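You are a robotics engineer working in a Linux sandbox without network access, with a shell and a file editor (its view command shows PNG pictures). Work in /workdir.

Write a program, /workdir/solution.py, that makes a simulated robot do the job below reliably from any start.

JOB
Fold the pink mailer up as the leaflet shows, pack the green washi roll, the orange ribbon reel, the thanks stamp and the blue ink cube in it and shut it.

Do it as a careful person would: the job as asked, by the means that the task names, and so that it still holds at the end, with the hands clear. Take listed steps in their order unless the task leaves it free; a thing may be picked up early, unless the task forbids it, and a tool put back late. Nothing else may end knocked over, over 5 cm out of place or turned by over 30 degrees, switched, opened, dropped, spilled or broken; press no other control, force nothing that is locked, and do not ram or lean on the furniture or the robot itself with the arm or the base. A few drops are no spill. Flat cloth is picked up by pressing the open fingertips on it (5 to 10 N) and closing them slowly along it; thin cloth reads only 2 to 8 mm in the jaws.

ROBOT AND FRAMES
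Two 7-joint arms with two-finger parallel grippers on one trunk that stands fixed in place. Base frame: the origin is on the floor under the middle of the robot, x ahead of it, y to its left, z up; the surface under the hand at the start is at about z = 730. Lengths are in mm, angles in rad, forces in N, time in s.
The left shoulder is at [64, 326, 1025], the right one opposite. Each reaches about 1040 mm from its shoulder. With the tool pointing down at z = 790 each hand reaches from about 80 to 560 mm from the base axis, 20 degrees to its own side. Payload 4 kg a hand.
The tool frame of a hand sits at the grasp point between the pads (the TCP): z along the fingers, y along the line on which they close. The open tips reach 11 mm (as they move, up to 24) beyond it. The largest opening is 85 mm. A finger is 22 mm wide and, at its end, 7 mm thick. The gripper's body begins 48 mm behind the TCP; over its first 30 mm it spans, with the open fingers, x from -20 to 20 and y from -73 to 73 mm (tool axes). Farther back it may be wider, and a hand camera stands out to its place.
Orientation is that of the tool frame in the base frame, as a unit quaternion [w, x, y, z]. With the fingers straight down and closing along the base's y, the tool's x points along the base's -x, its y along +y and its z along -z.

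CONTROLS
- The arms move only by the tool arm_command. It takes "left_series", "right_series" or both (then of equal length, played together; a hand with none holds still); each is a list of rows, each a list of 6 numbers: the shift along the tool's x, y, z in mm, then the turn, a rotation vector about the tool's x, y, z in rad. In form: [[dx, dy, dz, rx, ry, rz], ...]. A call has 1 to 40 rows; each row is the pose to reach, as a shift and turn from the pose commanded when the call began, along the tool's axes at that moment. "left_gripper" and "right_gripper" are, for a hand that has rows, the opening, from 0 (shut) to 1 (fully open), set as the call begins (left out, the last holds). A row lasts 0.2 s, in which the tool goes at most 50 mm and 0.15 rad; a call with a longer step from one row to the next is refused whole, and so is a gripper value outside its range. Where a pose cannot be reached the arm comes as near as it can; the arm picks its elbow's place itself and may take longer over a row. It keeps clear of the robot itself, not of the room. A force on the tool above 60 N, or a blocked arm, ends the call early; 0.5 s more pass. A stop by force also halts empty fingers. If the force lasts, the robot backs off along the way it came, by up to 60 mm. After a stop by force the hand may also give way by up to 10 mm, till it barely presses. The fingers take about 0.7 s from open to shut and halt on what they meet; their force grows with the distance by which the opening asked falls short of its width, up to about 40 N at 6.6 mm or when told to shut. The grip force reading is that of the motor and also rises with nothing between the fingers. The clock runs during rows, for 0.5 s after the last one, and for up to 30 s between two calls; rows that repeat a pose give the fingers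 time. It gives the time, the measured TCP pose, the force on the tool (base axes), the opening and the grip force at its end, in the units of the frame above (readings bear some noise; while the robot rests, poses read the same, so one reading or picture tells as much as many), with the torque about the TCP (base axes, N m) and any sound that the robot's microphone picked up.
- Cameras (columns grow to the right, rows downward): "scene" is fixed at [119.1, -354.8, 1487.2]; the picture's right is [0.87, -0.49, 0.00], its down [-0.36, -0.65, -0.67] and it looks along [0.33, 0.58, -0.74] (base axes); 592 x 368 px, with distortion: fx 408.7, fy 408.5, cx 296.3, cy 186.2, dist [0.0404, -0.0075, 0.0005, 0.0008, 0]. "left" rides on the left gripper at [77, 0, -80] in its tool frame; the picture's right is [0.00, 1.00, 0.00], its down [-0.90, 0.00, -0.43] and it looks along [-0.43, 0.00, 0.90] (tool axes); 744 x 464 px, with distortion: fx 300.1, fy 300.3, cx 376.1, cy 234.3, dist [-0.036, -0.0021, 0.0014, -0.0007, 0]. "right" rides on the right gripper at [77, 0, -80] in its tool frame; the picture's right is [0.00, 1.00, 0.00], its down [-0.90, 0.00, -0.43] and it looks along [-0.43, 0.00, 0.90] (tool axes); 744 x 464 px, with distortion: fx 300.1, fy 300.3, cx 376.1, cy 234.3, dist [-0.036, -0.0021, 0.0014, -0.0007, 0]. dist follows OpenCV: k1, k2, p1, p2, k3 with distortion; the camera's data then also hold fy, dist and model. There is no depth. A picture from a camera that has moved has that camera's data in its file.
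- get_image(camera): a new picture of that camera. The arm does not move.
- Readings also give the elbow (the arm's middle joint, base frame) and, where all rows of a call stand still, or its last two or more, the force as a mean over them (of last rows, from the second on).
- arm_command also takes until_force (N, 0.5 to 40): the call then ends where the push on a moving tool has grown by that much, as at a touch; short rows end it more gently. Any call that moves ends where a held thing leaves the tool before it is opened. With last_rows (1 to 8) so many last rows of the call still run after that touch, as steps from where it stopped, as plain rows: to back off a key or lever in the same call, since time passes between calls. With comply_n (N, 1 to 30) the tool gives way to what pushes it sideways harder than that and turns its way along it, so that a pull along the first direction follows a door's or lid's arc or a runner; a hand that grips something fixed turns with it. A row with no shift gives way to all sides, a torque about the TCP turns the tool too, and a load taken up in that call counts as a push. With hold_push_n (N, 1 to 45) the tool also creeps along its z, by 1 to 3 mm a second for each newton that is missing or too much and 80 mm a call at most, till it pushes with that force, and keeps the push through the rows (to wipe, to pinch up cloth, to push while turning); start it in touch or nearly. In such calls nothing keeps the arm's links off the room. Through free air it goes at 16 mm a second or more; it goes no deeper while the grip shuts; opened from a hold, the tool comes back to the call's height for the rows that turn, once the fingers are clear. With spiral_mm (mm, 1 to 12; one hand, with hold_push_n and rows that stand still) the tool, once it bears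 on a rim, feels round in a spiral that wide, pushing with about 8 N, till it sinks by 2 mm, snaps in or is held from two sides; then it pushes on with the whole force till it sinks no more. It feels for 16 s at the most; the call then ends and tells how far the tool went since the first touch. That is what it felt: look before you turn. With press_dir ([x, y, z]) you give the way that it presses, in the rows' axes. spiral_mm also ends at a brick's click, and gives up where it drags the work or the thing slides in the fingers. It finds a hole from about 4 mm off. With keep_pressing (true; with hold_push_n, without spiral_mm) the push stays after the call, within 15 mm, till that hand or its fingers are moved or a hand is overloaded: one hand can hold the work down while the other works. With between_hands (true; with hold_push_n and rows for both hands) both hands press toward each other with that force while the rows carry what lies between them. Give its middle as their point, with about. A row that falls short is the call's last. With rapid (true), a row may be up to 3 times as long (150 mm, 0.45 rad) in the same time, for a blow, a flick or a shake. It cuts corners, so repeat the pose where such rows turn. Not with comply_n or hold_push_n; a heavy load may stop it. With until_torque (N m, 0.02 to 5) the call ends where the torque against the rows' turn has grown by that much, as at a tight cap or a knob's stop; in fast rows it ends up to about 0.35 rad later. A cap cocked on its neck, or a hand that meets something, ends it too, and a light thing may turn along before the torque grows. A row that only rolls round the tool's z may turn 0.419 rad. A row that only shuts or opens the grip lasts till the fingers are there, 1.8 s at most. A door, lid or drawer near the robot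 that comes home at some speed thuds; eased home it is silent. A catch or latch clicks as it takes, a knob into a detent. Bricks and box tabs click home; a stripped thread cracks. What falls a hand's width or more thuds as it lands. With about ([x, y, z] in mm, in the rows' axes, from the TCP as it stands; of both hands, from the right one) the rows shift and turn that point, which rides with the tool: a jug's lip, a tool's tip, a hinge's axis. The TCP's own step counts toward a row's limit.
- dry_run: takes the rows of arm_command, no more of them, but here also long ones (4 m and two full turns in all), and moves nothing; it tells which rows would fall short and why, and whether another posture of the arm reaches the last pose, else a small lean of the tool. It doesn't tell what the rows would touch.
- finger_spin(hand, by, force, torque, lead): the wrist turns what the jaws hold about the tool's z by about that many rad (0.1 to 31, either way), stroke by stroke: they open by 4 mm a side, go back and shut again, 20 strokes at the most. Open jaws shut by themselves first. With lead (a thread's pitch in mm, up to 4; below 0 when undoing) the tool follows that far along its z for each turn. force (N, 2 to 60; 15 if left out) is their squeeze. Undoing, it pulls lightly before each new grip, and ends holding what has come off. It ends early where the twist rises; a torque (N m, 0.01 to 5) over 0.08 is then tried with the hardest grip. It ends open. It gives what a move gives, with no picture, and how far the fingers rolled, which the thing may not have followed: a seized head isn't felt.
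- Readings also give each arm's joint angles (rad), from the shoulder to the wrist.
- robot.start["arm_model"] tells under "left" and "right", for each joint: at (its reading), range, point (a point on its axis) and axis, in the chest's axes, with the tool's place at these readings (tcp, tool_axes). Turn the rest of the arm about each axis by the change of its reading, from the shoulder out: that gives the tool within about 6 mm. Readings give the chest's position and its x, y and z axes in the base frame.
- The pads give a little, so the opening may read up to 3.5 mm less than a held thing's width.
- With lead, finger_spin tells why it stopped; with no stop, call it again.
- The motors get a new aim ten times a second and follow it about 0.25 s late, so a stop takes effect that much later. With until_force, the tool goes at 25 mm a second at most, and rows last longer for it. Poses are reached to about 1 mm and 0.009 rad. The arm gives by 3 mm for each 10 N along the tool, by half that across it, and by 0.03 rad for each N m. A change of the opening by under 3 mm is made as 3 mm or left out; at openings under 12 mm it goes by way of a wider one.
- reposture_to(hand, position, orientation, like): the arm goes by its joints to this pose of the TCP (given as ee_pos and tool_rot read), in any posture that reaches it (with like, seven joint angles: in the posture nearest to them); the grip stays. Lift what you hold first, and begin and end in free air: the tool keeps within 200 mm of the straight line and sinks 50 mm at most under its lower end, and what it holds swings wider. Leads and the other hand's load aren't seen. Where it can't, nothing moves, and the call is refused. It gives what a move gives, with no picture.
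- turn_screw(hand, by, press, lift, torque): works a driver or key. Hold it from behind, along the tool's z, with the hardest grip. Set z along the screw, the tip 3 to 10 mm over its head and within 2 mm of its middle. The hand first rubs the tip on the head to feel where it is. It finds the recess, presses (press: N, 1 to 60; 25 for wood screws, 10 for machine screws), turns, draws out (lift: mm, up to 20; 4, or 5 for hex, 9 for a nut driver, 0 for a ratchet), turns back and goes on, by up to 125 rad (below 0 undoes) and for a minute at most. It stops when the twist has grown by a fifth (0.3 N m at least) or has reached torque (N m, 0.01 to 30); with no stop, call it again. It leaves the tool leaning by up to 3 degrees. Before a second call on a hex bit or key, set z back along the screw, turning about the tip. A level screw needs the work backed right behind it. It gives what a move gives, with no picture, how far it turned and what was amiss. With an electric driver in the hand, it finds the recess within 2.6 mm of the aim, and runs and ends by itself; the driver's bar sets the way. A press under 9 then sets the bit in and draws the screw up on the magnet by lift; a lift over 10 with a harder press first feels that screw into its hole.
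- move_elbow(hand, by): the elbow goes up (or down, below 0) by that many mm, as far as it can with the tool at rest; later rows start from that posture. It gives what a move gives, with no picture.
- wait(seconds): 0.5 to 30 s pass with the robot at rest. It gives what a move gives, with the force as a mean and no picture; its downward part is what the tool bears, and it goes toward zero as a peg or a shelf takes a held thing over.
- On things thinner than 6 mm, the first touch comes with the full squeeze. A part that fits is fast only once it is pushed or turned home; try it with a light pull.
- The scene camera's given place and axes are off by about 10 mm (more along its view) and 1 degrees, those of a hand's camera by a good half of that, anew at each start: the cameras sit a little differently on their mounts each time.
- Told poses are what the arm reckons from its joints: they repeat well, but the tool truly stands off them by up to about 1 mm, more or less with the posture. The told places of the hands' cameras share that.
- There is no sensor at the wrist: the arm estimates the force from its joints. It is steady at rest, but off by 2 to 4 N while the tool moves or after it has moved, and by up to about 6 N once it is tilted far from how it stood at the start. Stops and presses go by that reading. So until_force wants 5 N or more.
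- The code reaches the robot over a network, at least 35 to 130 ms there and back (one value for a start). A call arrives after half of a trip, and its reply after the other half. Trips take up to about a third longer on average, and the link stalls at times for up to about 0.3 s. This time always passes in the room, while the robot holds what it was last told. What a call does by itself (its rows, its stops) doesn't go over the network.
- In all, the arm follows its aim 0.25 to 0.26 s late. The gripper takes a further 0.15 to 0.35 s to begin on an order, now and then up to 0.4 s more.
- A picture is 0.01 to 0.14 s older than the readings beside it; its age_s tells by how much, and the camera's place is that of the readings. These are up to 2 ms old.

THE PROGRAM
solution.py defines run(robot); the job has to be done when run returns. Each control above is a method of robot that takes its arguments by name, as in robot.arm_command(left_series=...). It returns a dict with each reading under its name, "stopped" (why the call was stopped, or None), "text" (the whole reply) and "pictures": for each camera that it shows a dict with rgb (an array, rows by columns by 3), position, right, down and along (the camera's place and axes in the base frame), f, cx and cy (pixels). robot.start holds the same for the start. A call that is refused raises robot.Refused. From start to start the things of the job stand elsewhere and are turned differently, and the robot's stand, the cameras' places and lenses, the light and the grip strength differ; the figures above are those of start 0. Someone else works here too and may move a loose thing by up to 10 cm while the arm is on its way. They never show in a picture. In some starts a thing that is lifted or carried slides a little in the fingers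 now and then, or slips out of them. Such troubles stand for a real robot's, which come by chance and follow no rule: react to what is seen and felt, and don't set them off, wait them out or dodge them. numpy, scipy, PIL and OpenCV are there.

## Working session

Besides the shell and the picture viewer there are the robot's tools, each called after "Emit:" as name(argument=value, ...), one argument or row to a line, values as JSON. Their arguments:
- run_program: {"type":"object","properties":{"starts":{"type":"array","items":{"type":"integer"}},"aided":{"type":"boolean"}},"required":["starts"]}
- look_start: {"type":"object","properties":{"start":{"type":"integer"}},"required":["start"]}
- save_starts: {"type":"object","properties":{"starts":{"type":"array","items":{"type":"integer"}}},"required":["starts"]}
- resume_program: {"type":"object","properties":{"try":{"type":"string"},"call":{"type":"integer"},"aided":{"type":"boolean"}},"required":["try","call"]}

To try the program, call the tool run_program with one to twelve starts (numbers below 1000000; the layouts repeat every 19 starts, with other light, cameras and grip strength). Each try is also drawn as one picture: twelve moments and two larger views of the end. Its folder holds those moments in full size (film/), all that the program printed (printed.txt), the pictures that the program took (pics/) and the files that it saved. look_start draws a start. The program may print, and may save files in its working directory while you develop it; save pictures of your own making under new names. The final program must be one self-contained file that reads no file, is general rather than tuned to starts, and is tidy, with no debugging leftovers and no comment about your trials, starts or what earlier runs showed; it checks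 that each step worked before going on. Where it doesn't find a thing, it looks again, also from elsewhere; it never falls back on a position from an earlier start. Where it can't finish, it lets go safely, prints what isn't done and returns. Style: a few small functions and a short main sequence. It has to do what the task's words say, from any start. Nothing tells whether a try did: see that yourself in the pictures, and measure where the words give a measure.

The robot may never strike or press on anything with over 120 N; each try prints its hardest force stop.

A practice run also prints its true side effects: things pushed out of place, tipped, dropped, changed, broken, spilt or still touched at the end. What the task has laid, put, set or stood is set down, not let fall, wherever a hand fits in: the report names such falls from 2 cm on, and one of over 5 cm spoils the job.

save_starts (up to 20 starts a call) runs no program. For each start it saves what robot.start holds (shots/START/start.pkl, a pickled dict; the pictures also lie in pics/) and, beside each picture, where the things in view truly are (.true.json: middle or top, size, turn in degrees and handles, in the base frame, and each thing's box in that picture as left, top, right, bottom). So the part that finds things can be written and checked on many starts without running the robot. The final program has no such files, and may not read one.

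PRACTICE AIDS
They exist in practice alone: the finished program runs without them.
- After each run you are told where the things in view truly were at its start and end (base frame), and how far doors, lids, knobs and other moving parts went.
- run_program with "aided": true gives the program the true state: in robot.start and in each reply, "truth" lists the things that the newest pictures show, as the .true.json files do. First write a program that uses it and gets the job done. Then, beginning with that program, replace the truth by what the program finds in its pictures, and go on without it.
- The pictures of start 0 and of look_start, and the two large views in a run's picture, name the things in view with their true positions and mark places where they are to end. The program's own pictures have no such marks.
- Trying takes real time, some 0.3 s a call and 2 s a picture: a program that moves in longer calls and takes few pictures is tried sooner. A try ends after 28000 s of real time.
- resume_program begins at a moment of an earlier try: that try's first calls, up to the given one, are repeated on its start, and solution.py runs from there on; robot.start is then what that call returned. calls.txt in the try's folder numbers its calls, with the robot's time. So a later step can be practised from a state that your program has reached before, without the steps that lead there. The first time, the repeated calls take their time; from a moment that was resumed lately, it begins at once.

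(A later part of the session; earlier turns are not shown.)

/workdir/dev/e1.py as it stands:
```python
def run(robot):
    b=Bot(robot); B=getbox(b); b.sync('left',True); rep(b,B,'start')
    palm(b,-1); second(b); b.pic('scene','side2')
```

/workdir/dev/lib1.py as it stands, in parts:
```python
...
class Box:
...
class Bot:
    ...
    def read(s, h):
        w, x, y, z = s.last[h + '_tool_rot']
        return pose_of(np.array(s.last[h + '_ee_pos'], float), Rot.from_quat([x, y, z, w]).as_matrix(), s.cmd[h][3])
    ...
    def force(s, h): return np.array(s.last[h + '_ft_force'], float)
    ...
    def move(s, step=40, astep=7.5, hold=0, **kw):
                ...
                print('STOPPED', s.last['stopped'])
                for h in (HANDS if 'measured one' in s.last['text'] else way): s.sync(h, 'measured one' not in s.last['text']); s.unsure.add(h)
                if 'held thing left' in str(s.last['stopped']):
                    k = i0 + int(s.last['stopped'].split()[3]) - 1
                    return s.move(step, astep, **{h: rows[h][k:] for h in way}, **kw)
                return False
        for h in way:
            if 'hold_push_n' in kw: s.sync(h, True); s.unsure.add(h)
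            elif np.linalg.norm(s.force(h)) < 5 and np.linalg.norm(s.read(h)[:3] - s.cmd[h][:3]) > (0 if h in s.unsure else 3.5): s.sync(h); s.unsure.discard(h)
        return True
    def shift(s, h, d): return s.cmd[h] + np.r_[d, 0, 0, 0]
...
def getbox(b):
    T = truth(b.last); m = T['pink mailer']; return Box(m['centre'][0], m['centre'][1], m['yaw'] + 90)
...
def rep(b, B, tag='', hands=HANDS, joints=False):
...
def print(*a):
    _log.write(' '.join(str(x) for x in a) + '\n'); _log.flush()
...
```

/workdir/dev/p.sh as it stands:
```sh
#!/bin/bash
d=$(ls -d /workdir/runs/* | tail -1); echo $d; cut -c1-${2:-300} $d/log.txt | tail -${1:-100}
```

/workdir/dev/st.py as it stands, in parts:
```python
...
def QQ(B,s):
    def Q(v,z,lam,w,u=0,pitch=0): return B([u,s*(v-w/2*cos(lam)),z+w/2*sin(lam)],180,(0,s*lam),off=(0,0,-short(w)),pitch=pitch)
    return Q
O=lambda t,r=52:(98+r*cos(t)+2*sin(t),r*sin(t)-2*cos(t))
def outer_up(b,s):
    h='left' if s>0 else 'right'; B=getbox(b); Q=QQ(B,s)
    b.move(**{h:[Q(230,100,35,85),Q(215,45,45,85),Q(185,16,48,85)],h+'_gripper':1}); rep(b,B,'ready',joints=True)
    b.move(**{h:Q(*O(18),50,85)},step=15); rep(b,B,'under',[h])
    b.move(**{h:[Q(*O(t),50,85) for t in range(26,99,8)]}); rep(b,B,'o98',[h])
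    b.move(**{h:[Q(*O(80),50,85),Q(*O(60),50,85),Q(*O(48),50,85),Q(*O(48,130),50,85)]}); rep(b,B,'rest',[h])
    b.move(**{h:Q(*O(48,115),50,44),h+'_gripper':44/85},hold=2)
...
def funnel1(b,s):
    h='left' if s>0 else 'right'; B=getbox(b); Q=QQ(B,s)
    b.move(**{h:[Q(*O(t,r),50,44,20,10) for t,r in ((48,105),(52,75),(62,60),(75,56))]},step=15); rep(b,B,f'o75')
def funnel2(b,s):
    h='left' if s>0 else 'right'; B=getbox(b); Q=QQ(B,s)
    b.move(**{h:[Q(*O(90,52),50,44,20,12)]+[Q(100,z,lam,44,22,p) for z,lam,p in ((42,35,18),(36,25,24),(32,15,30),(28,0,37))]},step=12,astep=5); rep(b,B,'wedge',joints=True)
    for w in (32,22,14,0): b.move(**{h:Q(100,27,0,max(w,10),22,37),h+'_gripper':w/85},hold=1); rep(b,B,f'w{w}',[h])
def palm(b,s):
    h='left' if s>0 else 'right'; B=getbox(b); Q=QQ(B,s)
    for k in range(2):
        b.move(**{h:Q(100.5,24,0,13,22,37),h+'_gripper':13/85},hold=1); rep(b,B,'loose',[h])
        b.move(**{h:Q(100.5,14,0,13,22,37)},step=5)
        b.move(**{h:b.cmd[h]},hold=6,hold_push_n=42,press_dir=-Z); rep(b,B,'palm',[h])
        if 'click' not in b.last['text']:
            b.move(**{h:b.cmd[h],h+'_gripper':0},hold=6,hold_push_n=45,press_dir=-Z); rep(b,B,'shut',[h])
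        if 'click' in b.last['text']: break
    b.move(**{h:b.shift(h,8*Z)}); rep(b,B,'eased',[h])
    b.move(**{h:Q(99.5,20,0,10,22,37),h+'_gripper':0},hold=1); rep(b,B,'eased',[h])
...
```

```bash
cd /workdir; head -42 runs/038_start0/log.txt | cut -c1-260; head -130 runs/038_start0/calls.txt | tail -32 | tr '\n' ';'
```

```text
[start] t=232 l:(-2,95,46) e(-1,-0,3) F(-2,-1,9) w32 r:(24,-95,26) e(0,0,0) F(-1,-1,-0) w9 | box(0,0,1) y0 t0 B=90 LFe=87 LBe=82 RFe=90 RBe=90 Lo=22 Li=59 Ro=90 Rt=57 Ri=122 
[loose] t=234 r:(23,-92,26) e(1,2,2) F(2,-0,0) w14 | box(-1,0,1) y0 t0 Rt=50 
[palm] t=237 r:(22,-91,16) e(-4,-7,14) F(-9,-13,42) w15 | box(-1,0,1) y0 t0 Ro=90 Rt=72 Ri=103 
[shut] t=240 r:(23,-92,15) e(-4,-6,15) F(-7,-12,46) w13 | box(-1,1,1) y0 t0 LFe=88 LBe=84 Rt=70 Ri=107 
[loose] t=241 r:(18,-95,17) e(-4,-1,-7) F(3,6,10) w14 | box(-4,-2,1) y-1 t0 LFe=86 LBe=81 
  TEXT ['stopped in row 3 (right hand): the held thing left the tool; the commanded pose is now the measured one']
STOPPED stopped in row 3 (right hand): the held thing left the tool; the commanded pose is now the measured one
[palm] t=245 r:(21,-91,16) e(-6,-6,14) F(-13,-12,42) w14 | box(-2,2,1) y0 t0 B=88 LFe=88 LBe=83 Ro=90 
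[shut] t=247 r:(23,-90,15) e(-6,-5,14) F(-12,-10,41) w10 | box(-1,4,1) y0 t0 LFe=90 LBe=85 Rt=77 Ri=103 
  TEXT ['heard: click, click']
[eased] t=248 r:(24,-90,15) e(-6,-5,5) F(-8,-4,30) w10 | box(-1,5,1) y0 t0 Ro=90 Rt=80 Ri=100 
[eased] t=249 r:(17,-97,15) e(-5,-3,-6) F(4,8,13) w9 | box(-5,-2,1) y-1 t0 B=89 LFe=85 LBe=79 Lo=20 Rt=81 Ri=99 
[uncrank] t=251 l:(2,97,125) e(0,0,0) F(0,1,-0) w32 r:(24,-95,15) e(-5,-2,-5) F(2,7,14) w9 | box(-2,0,3) y1 t1 F=91 lid=6 LBe=77 Lw=-2 
[dragged] t=259 l:(-78,248,140) e(0,-1,0) F(0,-0,-0) w32 q[-0.1  0.8  1.1  1.7 -0.8  1.5 -1.8] r:(16,-98,15) e(-6,-4,-5) F(1,4,13) w9 q[1.5 1.1 0.6 1.4 0.1 0.5 1.8] | box(-8,-3,2) y0 t0 
[ready] t=261 l:(-0,146,38) e(-0,0,-0) F(-2,-0,-1) w85 q[-0.3  1.1  0.7  1.5 -1.1  1.7 -1.7] r:(24,-95,15) e(-6,-4,-5) F(-1,4,13) w9 q[1.5 1.1 0.6 1.4 0.1 0.5 1.9] | box(0,0,2) y0 t0 
[under] t=262 l:(0,113,39) e(0,3,1) F(0,4,-0) w85 | box(0,-1,2) y0 t0 Lo=21 Li=67 
[o98] t=265 l:(0,58,76) e(0,4,1) F(-0,6,1) w85 | box(0,-1,2) y0 t0 LFe=90 LBe=90 Lo=90 Li=63 
[rest] t=266 l:(-0,148,119) e(-0,-1,0) F(-1,-1,-3) w85 | box(0,-1,2) y0 t0 F=90 B=86 LBe=82 Lo=42 
[o75] t=270 l:(21,100,72) e(1,2,3) F(-0,2,5) w46 r:(25,-99,15) e(-5,-8,-5) F(-5,-4,14) w9 | box(1,-4,2) y0 t0 LFe=88 LBe=86 Lo=61 Lt=5 Li=103 Rt=82 Ri=98 
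[wedge] t=276 l:(28,80,35) e(5,2,9) F(2,2,20) w50 q[-0.8  1.  -1.   2.5 -0.7 -1.  -2.1] r:(23,-92,15) e(-6,-5,-5) F(0,-1,13) w10 q[1.5 1.1 0.6 1.4 0.1 0.5 1.9] | box(-4,2,2) y2 t0 LFe=90 LBe=90 Lo=90 Lt=87 Li=77 Rt=84 Ri=96 
[w32] t=278 l:(26,86,37) e(4,2,11) F(1,4,21) w39 | box(-5,2,1) y2 t0 Lt=89 Li=74 
[w22] t=279 l:(26,89,38) e(4,0,11) F(2,3,22) w35 | box(-5,2,1) y2 t0 Lo=89 Lt=92 Li=71 Rt=85 Ri=95 
[w14] t=280 l:(26,89,38) e(4,-4,11) F(2,-4,20) w35 | box(-5,2,1) y2 t0 
[w0] t=281 l:(26,89,38) e(4,-6,11) F(3,-7,20) w35 | box(-5,2,1) y2 t0 
  TEXT ['left hand out of reach, approached as far as the arm can: row 1 (row 1: joint 4 at its end (1 is at the shoulder); short by 6.0 mm and 0.017 rad)']
STOPPED None
[loose] t=282 l:(33,86,38) e(3,-4,7) F(7,-8,21) w35 | box(0,1,1) y0 t0 
  TEXT ['left hand out of reach, approached as far as the arm can: row 4 (row 4: joint 4 at its end (1 is at the shoulder); short by 6.0 mm and 0.017 rad)']
STOPPED None
[palm] t=286 l:(32,89,38) e(4,-7,15) F(8,-13,44) w35 | box(-1,2,1) y1 t0 Lt=93 Li=70 Rt=87 Ri=94 
[shut] t=292 l:(31,89,38) e(3,-7,15) F(7,-13,46) w35 | box(-1,3,1) y1 t0 Li=69 Rt=87 Ri=93 
[loose] t=293 l:(30,90,37) e(8,-4,13) F(13,-9,41) w35 | box(-1,3,1) y1 t0 B=87 
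  TEXT ['stopped in row 2 (left hand): the force on the tool passed its limit at 62 N (the readings are from after the stop); the commanded pose is now the measured one']
STOPPED stopped in row 2 (left hand): the force on the tool passed its limit at 62 N (the readings are from after the stop); the commanded pose is now the measured one
[palm] t=297 l:(32,91,39) e(-4,-0,15) F(-7,-0,44) w35 | box(-1,6,1) y0 t0 Lt=83 Li=84 
  TEXT ['stopped in row 1 (left hand): the held thing left the tool; the commanded pose is now the measured one']
STOPPED stopped in row 1 (left hand): the held thing left the tool; the commanded pose is now the measured one
  TEXT ['stopped in row 4 (left hand): the held thing left the tool; the commanded pose is now the measured one']
STOPPED stopped in row 4 (left hand): the held thing left the tool; the commanded pose is now the measured one
  TEXT ['stopped in row 3 (left hand): the held thing left the tool; the commanded pose is now the measured one']
STOPPED stopped in row 3 (left hand): the held thing left the tool; the commanded pose is now the measured one
  TEXT ['stopped in row 2 (left hand): the held thing left the tool; the commanded pose is now the measured one']
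99 232.4 s arm_command;100 234.0 s arm_command;101 235.0 s arm_command;102 237.0 s arm_command;103 239.6 s arm_command;104 241.2 s arm_command;105 242.2 s arm_command;106 243.3 s arm_command;107 244.9 s arm_command;108 247.3 s arm_command;109 248.2 s arm_command;110 249.2 s arm_command;111 250.9 s arm_command;112 258.7 s arm_command;113 260.8 s arm_command;114 262.0 s arm_command;115 264.6 s arm_command;116 266.2 s arm_command;117 267.4 s arm_command;118 269.7 s arm_command;119 276.4 s arm_command;120 277.9 s arm_command;121 278.9 s arm_command;122 279.9 s arm_command;123 280.9 s arm_command;124 282.0 s arm_command;125 283.5 s arm_command;126 285.5 s arm_command;127 292.4 s arm_command;128 293.4 s arm_command;129 294.6 s arm_command;130 296.6 s arm_command;
```

View /workdir/runs/038_start0/film.png

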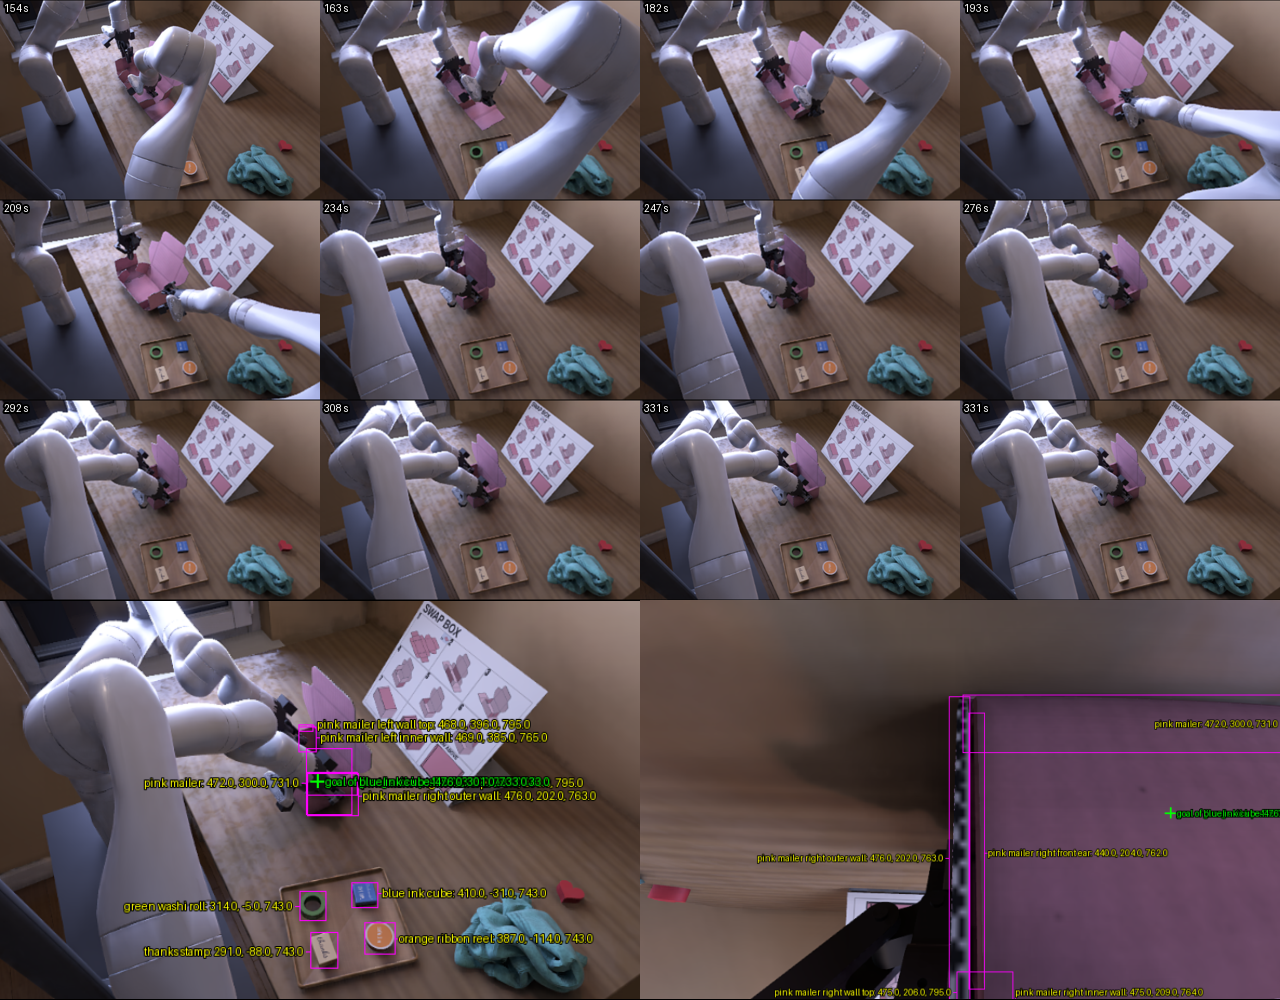

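```bash
cd /workdir
python - <<'E'
s=open('dev/st.py').read()
s=s.replace("for t,r in ((48,105),(52,75),(62,60),(75,56))]","for t,r in ((36,110),(34,75),(42,58),(55,54),(75,54))]")
i=s.index("def palm")
s=s[:i]+'''def bear(b,h,n):
    for k in range(6):
        lack=n-b.force(h)[2]
        if lack<3 or 'click' in b.last['text']: break
        b.move(**{h:b.shift(h,-min(lack/2.6,10)*Z)},step=4)
def palm(b,s):
    h='left' if s>0 else 'right'; B=getbox(b); Q=QQ(B,s)
    for k in range(2):
        b.move(**{h:b.cmd[h],h+'_gripper':13/85},hold=1); rep(b,B,'loose',[h])
        b.move(**{h:Q(100.5,12,0,13,22,37)},step=5); bear(b,h,40); rep(b,B,'palm',[h])
        if 'click' not in b.last['text']:
            b.move(**{h:b.cmd[h],h+'_gripper':0},hold=3); rep(b,B,'shut',[h]); bear(b,h,50); rep(b,B,'pressed',[h])
        if 'click' in b.last['text']: break
    b.move(**{h:Q(99.5,16,0,10,22,37),h+'_gripper':0},step=8); rep(b,B,'eased',[h])
def second(b):
    B=getbox(b); C=Box(492,290,0)
    b.move(left=[b.shift('left',80*Z),B([0,230,140],180,(0,20))]); rep(b,B,'uncrank')
    b.move(right=QQ(C,-1)(99.5,16,0,10,22,37),step=30); rep(b,C,'dragged',joints=True)
    outer_up(b,1); funnel1(b,1); funnel2(b,1); palm(b,1)
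'''
open('dev/st.py','w').write(s)
E
cat dev/lib1.py dev/st.py dev/e1.py > solution.py
```

```text
(no output)
```

Emit:
resume_program(
  try="runs/037_start0",
  call=99,
  aided=true,
)

```text
start 0: the program ran to its end; ended at 292 s after 34 calls; force stops 0; side effects: swap box right side is still touched; swap box right roll is still touched; swap box right inner is still touched; swap box left side is still touched; swap box left roll is still touched; swap box left inner is still touched; picture: runs/039_start0/film.png
truly, at the start (base frame, mm): pink mailer middle [412.0, 252.0, 731.0], turned -63.0 degrees; green washi roll middle [314.0, -5.0, 743.0], turned 75.0 degrees; pink mailer inside top [416.0, 254.0, 733.0], turned -63.0 degrees; orange ribbon reel middle [387.0, -114.0, 743.0], turned -125.0 degrees; thanks stamp middle [291.0, -88.0, 743.0], turned -99.0 degrees; blue ink cube middle [410.0, -31.0, 743.0], turned -111.0 degrees; pink mailer back wall middle [497.0, 296.0, 731.0], turned to -0.0 degrees (shut 90.0, open 0.0); teal t-shirt middle [588.0, -250.0, 763.0], its own corners (two of the hem, then the upper outer ends) [[509.0, -197.0, 732.0], [684.0, -177.0, 735.0], [655.0, -245.0, 731.0], [566.0, -253.0, 731.0]], the middle of its top edge [652.0, -267.0, 732.0], 18% lying open; pink mailer right back ear middle [553.0, 185.0, 731.0], turned to 0.0 degrees (shut 90.0, open 0.0); pink mailer lid middle [581.0, 338.0, 731.0], turned to -0.0 degrees (shut 90.0, open 0.0); pink mailer right outer wall middle [472.0, 136.0, 731.0], turned to 0.0 degrees (shut 90.0, open 0.0); pink mailer left back ear middle [439.0, 405.0, 731.0], turned to 0.0 degrees (shut 90.0, open 0.0); pink mailer left outer wall middle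 [353.0, 367.0, 731.0], turned to 0.0 degrees (shut 90.0, open 0.0); pink mailer front wall middle [328.0, 208.0, 731.0], turned to 0.0 degrees (shut 90.0, open 0.0); pink mailer right lid wing middle [632.0, 241.0, 731.0], turned to 0.0 degrees (shut 90.0, open 0.0); pink mailer right wall top middle [488.0, 105.0, 731.0], turned to 0.0 degrees (shut 90.0, open 0.0)
truly, at the end (base frame, mm): pink mailer middle [489.0, 302.0, 733.0], turned -90.0 degrees; green washi roll middle [314.0, -5.0, 743.0], turned 75.0 degrees; pink mailer inside top [492.0, 302.0, 734.0], turned -90.0 degrees; orange ribbon reel middle [387.0, -114.0, 743.0], turned -125.0 degrees; thanks stamp middle [291.0, -88.0, 743.0], turned -99.0 degrees; blue ink cube middle [410.0, -31.0, 743.0], turned -111.0 degrees; pink mailer left outer wall middle [488.0, 400.0, 766.0], turned to 89.6 degrees (shut 90.0, open 0.0); pink mailer left inner wall middle [488.0, 393.0, 766.0], turned to 96.7 degrees (shut 90.0, open 0.0); pink mailer right outer wall middle [489.0, 203.0, 763.0], turned to 89.6 degrees (shut 90.0, open 0.0); pink mailer left back ear middle [524.0, 397.0, 765.0], turned to 89.6 degrees (shut 90.0, open 0.0); pink mailer left wall top middle [488.0, 396.0, 797.0], turned to 83.7 degrees (shut 90.0, open 0.0); pink mailer right wall top middle [489.0, 206.0, 794.0], turned to 94.7 degrees (shut 90.0, open 0.0); pink mailer left front ear middle [452.0, 396.0, 764.0], turned to 89.6 degrees (shut 90.0, open 0.0); pink mailer right front ear middle [454.0, 206.0, 762.0], turned to 89.6 degrees (shut 90.0, open 0.0); pink mailer right lid wing middle [549.0, 190.0, 858.0], turned to 0.6 degrees (shut 90.0, open 0.0); pink mailer left lid wing middle [548.0, 411.0, 860.0], turned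 to -0.1 degrees (shut 90.0, open 0.0)
truly, parts that move: pink mailer back wall turns from 90 (shut) to 0 (open) degrees: -0 at the start, -0 to 88.8 on the way, 87.6 at the end; pink mailer right back ear turns from 90 (shut) to 0 (open) degrees: 0 at the start, 0 to 90 on the way, 89.6 at the end; pink mailer lid turns from 90 (shut) to 0 (open) degrees: -0 at the start, -0 to 6.9 on the way, 6.9 at the end; pink mailer right outer wall turns from 90 (shut) to 0 (open) degrees: 0 at the start, 0 to 90.5 on the way, 89.6 at the end; pink mailer left back ear turns from 90 (shut) to 0 (open) degrees: 0 at the start, 0 to 90.2 on the way, 89.6 at the end; pink mailer left outer wall turns from 90 (shut) to 0 (open) degrees: 0 at the start, 0 to 90.5 on the way, 89.6 at the end; pink mailer front wall turns from 90 (shut) to 0 (open) degrees: 0 at the start, 0 to 90.7 on the way, 90.7 at the end; pink mailer right lid wing turns from 90 (shut) to 0 (open) degrees: 0 at the start, 0 to 0.6 on the way, 0.6 at the end
```

```bash
cd /workdir; dev/p.sh 50 200
```

```text
/workdir/runs/039_start0
[start] t=232 l:(-2,95,46) e(-1,-0,3) F(-2,-1,9) w32 r:(24,-95,26) e(0,0,0) F(-1,-1,-0) w9 | box(0,0,1) y0 t0 LFe=87 LBe=82 RFe=90 RBe=90 Lo=22 Li=59 Ro=90 Rt=57 Ri=122 
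[loose] t=234 r:(24,-93,26) e(-0,2,0) F(1,0,-1) w14 | box(0,0,2) y0 t0 Rt=50 
[palm] t=240 r:(23,-92,15) e(1,2,25) F(-5,-11,38) w14 | box(0,0,1) y0 t0 Ro=90 Rt=71 Ri=104 
[shut] t=242 r:(24,-92,15) e(2,2,25) F(-6,-11,36) w10 | box(0,3,1) y1 t0 LFe=90 LBe=85 Rt=70 Ri=110 
[pressed] t=244 r:(24,-91,15) e(2,3,32) F(-7,-14,48) w10 | box(0,3,1) y1 t0 
[loose] t=246 r:(22,-90,16) e(0,0,0) F(-1,2,-0) w13 | box(-1,4,1) y1 t0 LFe=91 LBe=86 Rt=66 
[palm] t=247 r:(24,-88,16) e(2,6,4) F(-7,-7,54) w14 | box(-1,4,1) y1 t0 Rt=70 Ri=106 
[shut] t=249 r:(24,-90,16) e(2,4,4) F(-3,-4,53) w10 | box(-2,4,1) y1 t0 LFe=92 LBe=87 Ri=110 
[pressed] t=249 r:(24,-90,16) e(2,4,4) F(-3,-4,53) w10 | box(-2,4,1) y1 t0 
  TEXT ['heard: click, click']
[eased] t=250 r:(25,-89,15) e(3,5,-1) F(-6,-3,49) w10 | box(-2,5,1) y1 t0 Rt=80 Ri=100 
[uncrank] t=258 l:(-1,230,140) e(-1,-0,-0) F(-1,-1,-0) w32 r:(27,-88,14) e(5,12,-2) F(2,4,47) w9 | box(3,8,6) y-1 t3 F=91 B=89 lid=7 Rt=94 Ri=87 
[dragged] t=259 l:(-96,254,140) e(-1,-1,-0) F(1,1,-1) w32 q[-0.1  0.8  1.1  1.7 -0.8  1.5 -1.8] r:(23,-83,14) e(1,11,-2) F(9,5,39) w10 q[1.4 1.1 0.6 1.3 0.1 0.5 1.9] | box(-3,12,6) y0 t3 Rt=95 Ri=86 
[ready] t=261 l:(-2,145,38) e(-2,-1,-0) F(-1,0,-2) w85 q[-0.3  1.2  0.7  1.4 -1.1  1.7 -1.8] r:(30,-95,14) e(5,11,-2) F(7,6,32) w9 q[1.4 1.1 0.6 1.3 0.1 0.5 1.9] | box(3,0,5) y0 t2 LFe=85 LBe=80 Lo=21
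[under] t=263 l:(-2,110,37) e(-2,-0,-1) F(-1,0,-2) w85 | box(3,0,6) y0 t2 Lt=2 Li=74 
[o98] t=266 l:(-1,57,74) e(-1,2,-1) F(0,5,-2) w85 | box(3,-1,7) y0 t3 LFe=90 LBe=90 Lo=90 Li=71 
[rest] t=268 l:(-1,149,118) e(-1,0,-1) F(-2,-2,-1) w85 | box(3,0,5) y0 t2 B=88 
[o75] t=272 l:(19,97,66) e(-2,-1,-1) F(-2,1,-2) w45 r:(27,-96,14) e(5,11,-2) F(10,6,38) w9 | box(0,0,6) y0 t2 LFe=88 LBe=87 Lo=68 Lt=3 Li=96 
[wedge] t=276 l:(21,79,26) e(-2,1,-0) F(-2,3,6) w45 q[ 0.4  0.9  0.8  2.5 -2.4  1.  -0.7] r:(27,-96,14) e(4,10,-2) F(3,10,36) w9 q[1.4 1.1 0.6 1.3 0.1 0.5 1.9] | box(-1,-1,4) y0 t2 LFe=90 LBe=90 Lo=90
[w32] t=278 l:(21,82,25) e(-2,-2,-1) F(0,-2,-1) w32 | box(-1,-1,4) y0 t2 Lt=13 Li=140 
[w22] t=279 l:(20,88,25) e(-2,-1,-2) F(-2,-2,-0) w22 | box(-1,0,4) y0 t2 Lt=32 Li=133 
[w14] t=281 l:(20,92,26) e(-2,-1,-1) F(2,-2,-1) w15 | box(-2,0,5) y0 t2 Lt=46 Li=126 
[w0] t=283 l:(20,95,26) e(-2,-0,-1) F(-1,-2,-4) w10 | box(-2,0,5) y0 t2 Lt=57 Li=122 
[loose] t=284 l:(23,92,28) e(-0,-3,1) F(-1,-2,-2) w14 | box(0,0,5) y0 t2 Lt=50 Li=124 
[palm] t=288 l:(21,94,15) e(-0,-0,17) F(-7,-1,39) w13 | box(0,0,1) y0 t0 Lo=90 Lt=70 Li=107 
[shut] t=290 l:(21,95,15) e(-0,1,17) F(-5,-3,31) w9 | box(0,0,1) y0 t0 Lt=73 
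  TEXT ['heard: click, click']
[pressed] t=291 l:(22,95,14) e(-0,1,23) F(-7,-5,50) w9 | box(0,0,1) y0 t0 Lt=81 Li=99 
[eased] t=292 l:(21,95,16) e(-1,0,0) F(5,1,0) w9 | box(-1,0,3) y0 t1 Lt=84 Li=97 
```

```bash
cd /workdir
python - <<'E'
s=open('dev/lib1.py').read()
s=s.replace("elif np.linalg.norm(s.force(h)) < 5 and np.linalg.norm","elif np.linalg.norm(s.force(h)) < 5 and s.read(h)[2] > (730 if h in s.unsure else 800) and np.linalg.norm")
open('dev/lib1.py','w').write(s)
s=open('dev/st.py').read()
i=s.index("def palm"); j=s.index("def second")
s=s[:i]+'''def palm(b,s):
    h='left' if s>0 else 'right'; B=getbox(b); Q=QQ(B,s)
    for w in (9,12,0):
        b.move(**{h:Q(100,24,0,10,22,37),h+'_gripper':w/85},hold=2); rep(b,B,'loose',[h]); print(b.last[h+'_grasp_force'],b.last[h+'_gripper_width'])
        b.move(**{h:Q(100,10,0,10,22,37)},step=5); rep(b,B,'palm',[h])
        for n in (30,40,46,52):
            if 'click' not in b.last['text']: bear(b,h,n); rep(b,B,'palm',[h])
        if 'click' in b.last['text']: break
    b.move(**{h:Q(99.5,16,0,10,22,37)},step=8); rep(b,B,'eased',[h])
    b.move(**{h:b.cmd[h],h+'_gripper':0}); rep(b,B,'eased',[h])
'''+s[j:]
open('dev/st.py','w').write(s)
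E
cat dev/lib1.py dev/st.py dev/e1.py > solution.py
```

```text
(no output)
```

Emit:
resume_program(
  try="runs/037_start0",
  call=99,
  aided=true,
)

```text
start 0: the program ran to its end; ended at 286 s after 31 calls; force stops 0; side effects: swap box right side is still touched; swap box right roll is still touched; swap box right inner is still touched; swap box left side is still touched; swap box left roll is still touched; swap box left inner is still touched; picture: runs/040_start0/film.png
truly, at the start (base frame, mm): pink mailer middle [412.0, 252.0, 731.0], turned -63.0 degrees; green washi roll middle [314.0, -5.0, 743.0], turned 75.0 degrees; pink mailer inside top [416.0, 254.0, 733.0], turned -63.0 degrees; orange ribbon reel middle [387.0, -114.0, 743.0], turned -125.0 degrees; thanks stamp middle [291.0, -88.0, 743.0], turned -99.0 degrees; blue ink cube middle [410.0, -31.0, 743.0], turned -111.0 degrees; pink mailer back wall middle [497.0, 296.0, 731.0], turned to -0.0 degrees (shut 90.0, open 0.0); teal t-shirt middle [588.0, -250.0, 763.0], its own corners (two of the hem, then the upper outer ends) [[509.0, -197.0, 732.0], [684.0, -177.0, 735.0], [655.0, -245.0, 731.0], [566.0, -253.0, 731.0]], the middle of its top edge [652.0, -267.0, 732.0], 18% lying open; pink mailer right back ear middle [553.0, 185.0, 731.0], turned to 0.0 degrees (shut 90.0, open 0.0); pink mailer lid middle [581.0, 338.0, 731.0], turned to -0.0 degrees (shut 90.0, open 0.0); pink mailer right outer wall middle [472.0, 136.0, 731.0], turned to 0.0 degrees (shut 90.0, open 0.0); pink mailer left back ear middle [439.0, 405.0, 731.0], turned to 0.0 degrees (shut 90.0, open 0.0); pink mailer left outer wall middle [353.0, 367.0, 731.0], turned to 0.0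 degrees (shut 90.0, open 0.0); pink mailer front wall middle [328.0, 208.0, 731.0], turned to 0.0 degrees (shut 90.0, open 0.0); pink mailer right lid wing middle [632.0, 241.0, 731.0], turned to 0.0 degrees (shut 90.0, open 0.0); pink mailer right wall top middle [488.0, 105.0, 731.0], turned to 0.0 degrees (shut 90.0, open 0.0)
truly, at the end (base frame, mm): pink mailer middle [489.0, 290.0, 732.0], turned -90.0 degrees; green washi roll middle [314.0, -5.0, 743.0], turned 75.0 degrees; orange ribbon reel middle [387.0, -114.0, 743.0], turned -125.0 degrees; thanks stamp middle [291.0, -88.0, 743.0], turned -99.0 degrees; blue ink cube middle [410.0, -31.0, 743.0], turned -111.0 degrees; pink mailer left inner wall middle [489.0, 382.0, 765.0], turned to 100.4 degrees (shut 90.0, open 0.0); pink mailer left outer wall middle [488.0, 388.0, 763.0], turned to 89.8 degrees (shut 90.0, open 0.0); pink mailer right outer wall middle [490.0, 191.0, 765.0], turned to 89.7 degrees (shut 90.0, open 0.0); pink mailer left back ear middle [524.0, 385.0, 763.0], turned to 89.6 degrees (shut 90.0, open 0.0); pink mailer left wall top middle [488.0, 385.0, 795.0], turned to 79.9 degrees (shut 90.0, open 0.0); pink mailer right wall top middle [490.0, 195.0, 796.0], turned to 87.1 degrees (shut 90.0, open 0.0); pink mailer left front ear middle [453.0, 385.0, 762.0], turned to 89.6 degrees (shut 90.0, open 0.0); pink mailer right front ear middle [455.0, 194.0, 763.0], turned to 89.6 degrees (shut 90.0, open 0.0); pink mailer right lid wing middle [549.0, 180.0, 860.0], turned to 0.6 degrees (shut 90.0, open 0.0); pink mailer left lid wing middle [548.0, 401.0, 858.0], turned to -0.3 degrees (shut 90.0, open 0.0); pink mailer back wall middle [554.0, 290.0, 764.0], turned to 88.7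 degrees (shut 90.0, open 0.0)
truly, parts that move: pink mailer back wall turns from 90 (shut) to 0 (open) degrees: -0 at the start, -0 to 88.7 on the way, 88.7 at the end; pink mailer right back ear turns from 90 (shut) to 0 (open) degrees: 0 at the start, 0 to 90 on the way, 89.6 at the end; pink mailer lid turns from 90 (shut) to 0 (open) degrees: -0 at the start, -0 to 6.6 on the way, 6.6 at the end; pink mailer right outer wall turns from 90 (shut) to 0 (open) degrees: 0 at the start, 0 to 90.5 on the way, 89.7 at the end; pink mailer left back ear turns from 90 (shut) to 0 (open) degrees: 0 at the start, 0 to 90.1 on the way, 89.6 at the end; pink mailer left outer wall turns from 90 (shut) to 0 (open) degrees: 0 at the start, 0 to 90.5 on the way, 89.8 at the end; pink mailer front wall turns from 90 (shut) to 0 (open) degrees: 0 at the start, 0 to 91 on the way, 91 at the end; pink mailer right lid wing turns from 90 (shut) to 0 (open) degrees: 0 at the start, 0 to 0.6 on the way, 0.6 at the end
```

```bash
cd /workdir; dev/p.sh 70 170
```

```text
/workdir/runs/040_start0
[start] t=232 l:(-2,95,46) e(-1,-0,3) F(-2,-1,9) w32 r:(24,-95,26) e(0,0,0) F(-1,-1,-0) w9 | box(0,0,1) y0 t0 LFe=87 LBe=82 RFe=90 RBe=90 Lo=22 Li=59 Ro=90 Rt=57 Ri=122 
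[loose] t=234 r:(23,-95,26) e(1,0,1) F(2,-2,3) w9 | box(-1,0,1) y0 t0 Rt=55 Ri=124 
24.4 9.2
[palm] t=236 r:(22,-94,18) e(-0,1,8) F(-5,-1,13) w11 | box(-1,0,1) y0 t0 Rt=56 Ri=122 
  TEXT ['stopped in row 1 (right hand): the held thing left the tool; the commanded pose is now the measured one']
STOPPED stopped in row 1 (right hand): the held thing left the tool; the commanded pose is now the measured one
[palm] t=243 r:(22,-94,15) e(0,1,19) F(-10,-6,32) w10 | box(-1,1,1) y0 t0 Rt=70 Ri=109 
  TEXT ['heard: click, click']
[palm] t=244 r:(22,-93,14) e(1,2,21) F(-10,-5,33) w10 | box(-1,1,1) y0 t0 Ro=90 Rt=88 Ri=92 
[eased] t=245 r:(23,-94,15) e(0,0,0) F(0,4,0) w10 | box(-1,1,1) y0 t0 
[eased] t=246 r:(23,-94,15) e(-0,-0,0) F(-1,3,-1) w9 | box(-1,0,2) y0 t0 
[uncrank] t=255 l:(0,230,139) e(0,0,0) F(-0,-1,-1) w32 r:(24,-94,15) e(-0,0,0) F(-0,0,-1) w9 | box(0,1,2) y0 t0 F=91 B=88 lid=7 
[dragged] t=256 l:(-89,250,139) e(0,-0,-0) F(-0,-1,-1) w32 q[-0.1  0.8  1.1  1.7 -0.8  1.5 -1.8] r:(21,-94,17) e(-1,1,1) F(-1,-0,-2) w9 q[1.5 1.1 0.7 1.4 0.  0.5 1.9] | b
[ready] t=258 l:(0,145,38) e(0,-1,0) F(-0,-1,-0) w85 q[-0.3  1.1  0.7  1.5 -1.1  1.7 -1.8] r:(24,-95,17) e(-0,1,1) F(-1,-0,-1) w9 q[1.5 1.1 0.7 1.4 0.  0.5 1.9] | box(1,0
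[under] t=259 l:(-0,110,38) e(-0,0,-0) F(-0,2,-0) w85 | box(0,-1,3) y0 t1 Lo=21 Li=70 Ri=93 
[o98] t=262 l:(-0,56,76) e(-0,2,1) F(0,5,-2) w85 | box(1,-3,3) y0 t1 LFe=90 LBe=90 Lo=90 Ro=90 
[rest] t=264 l:(-0,148,119) e(-0,-0,-0) F(-2,-1,-1) w85 | box(0,0,3) y0 t1 B=87 Ro=90 
[o75] t=269 l:(20,97,67) e(-0,-1,0) F(-0,0,-1) w44 r:(23,-95,17) e(-0,0,1) F(-1,1,-1) w9 | box(0,0,4) y0 t1 LBe=88 Lo=74 Lt=2 Li=85 
[wedge] t=273 l:(24,79,29) e(0,1,3) F(1,3,6) w45 q[ 0.4  0.9  0.8  2.5 -2.4  1.  -0.7] r:(24,-96,16) e(-0,-0,0) F(-1,-2,-2) w9 q[1.5 1.1 0.7 1.4 0.  0.5 1.9] | box(0,-1,2
[w32] t=274 l:(22,83,27) e(-0,-1,1) F(1,3,2) w32 | box(0,-1,3) y1 t1 Lt=12 Li=140 
[w22] t=275 l:(22,88,27) e(0,-1,0) F(1,1,0) w24 | box(-1,0,3) y1 t1 Lt=24 Li=135 
[w14] t=277 l:(23,91,28) e(1,-2,0) F(0,-3,-1) w17 | box(0,0,3) y1 t1 Lt=40 Li=129 
[w0] t=279 l:(22,95,27) e(1,-0,-0) F(2,0,-1) w9 | box(0,-1,3) y1 t1 Lt=57 Li=123 
[loose] t=280 l:(22,94,25) e(1,-1,1) F(2,1,2) w10 | box(-1,0,3) y0 t1 Li=121 
4.3 10.4
[palm] t=282 l:(22,95,18) e(1,-0,8) F(-2,2,18) w10 | box(-1,0,2) y0 t1 Lt=60 Li=119 
  TEXT ['heard: click, click']
[palm] t=283 l:(22,95,15) e(0,-0,10) F(-2,1,23) w10 | box(-1,0,2) y-1 t1 Lo=90 Lt=80 Li=99 
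  TEXT ['stopped in row 2 (left hand): the held thing left the tool; the commanded pose is now the measured one']
STOPPED stopped in row 2 (left hand): the held thing left the tool; the commanded pose is now the measured one
[eased] t=285 l:(21,95,16) e(0,0,0) F(1,-0,2) w10 | box(-1,0,2) y-1 t0 
[eased] t=286 l:(22,95,16) e(1,-0,1) F(-1,1,0) w10 | box(-1,0,2) y-1 t0 Li=100 
```

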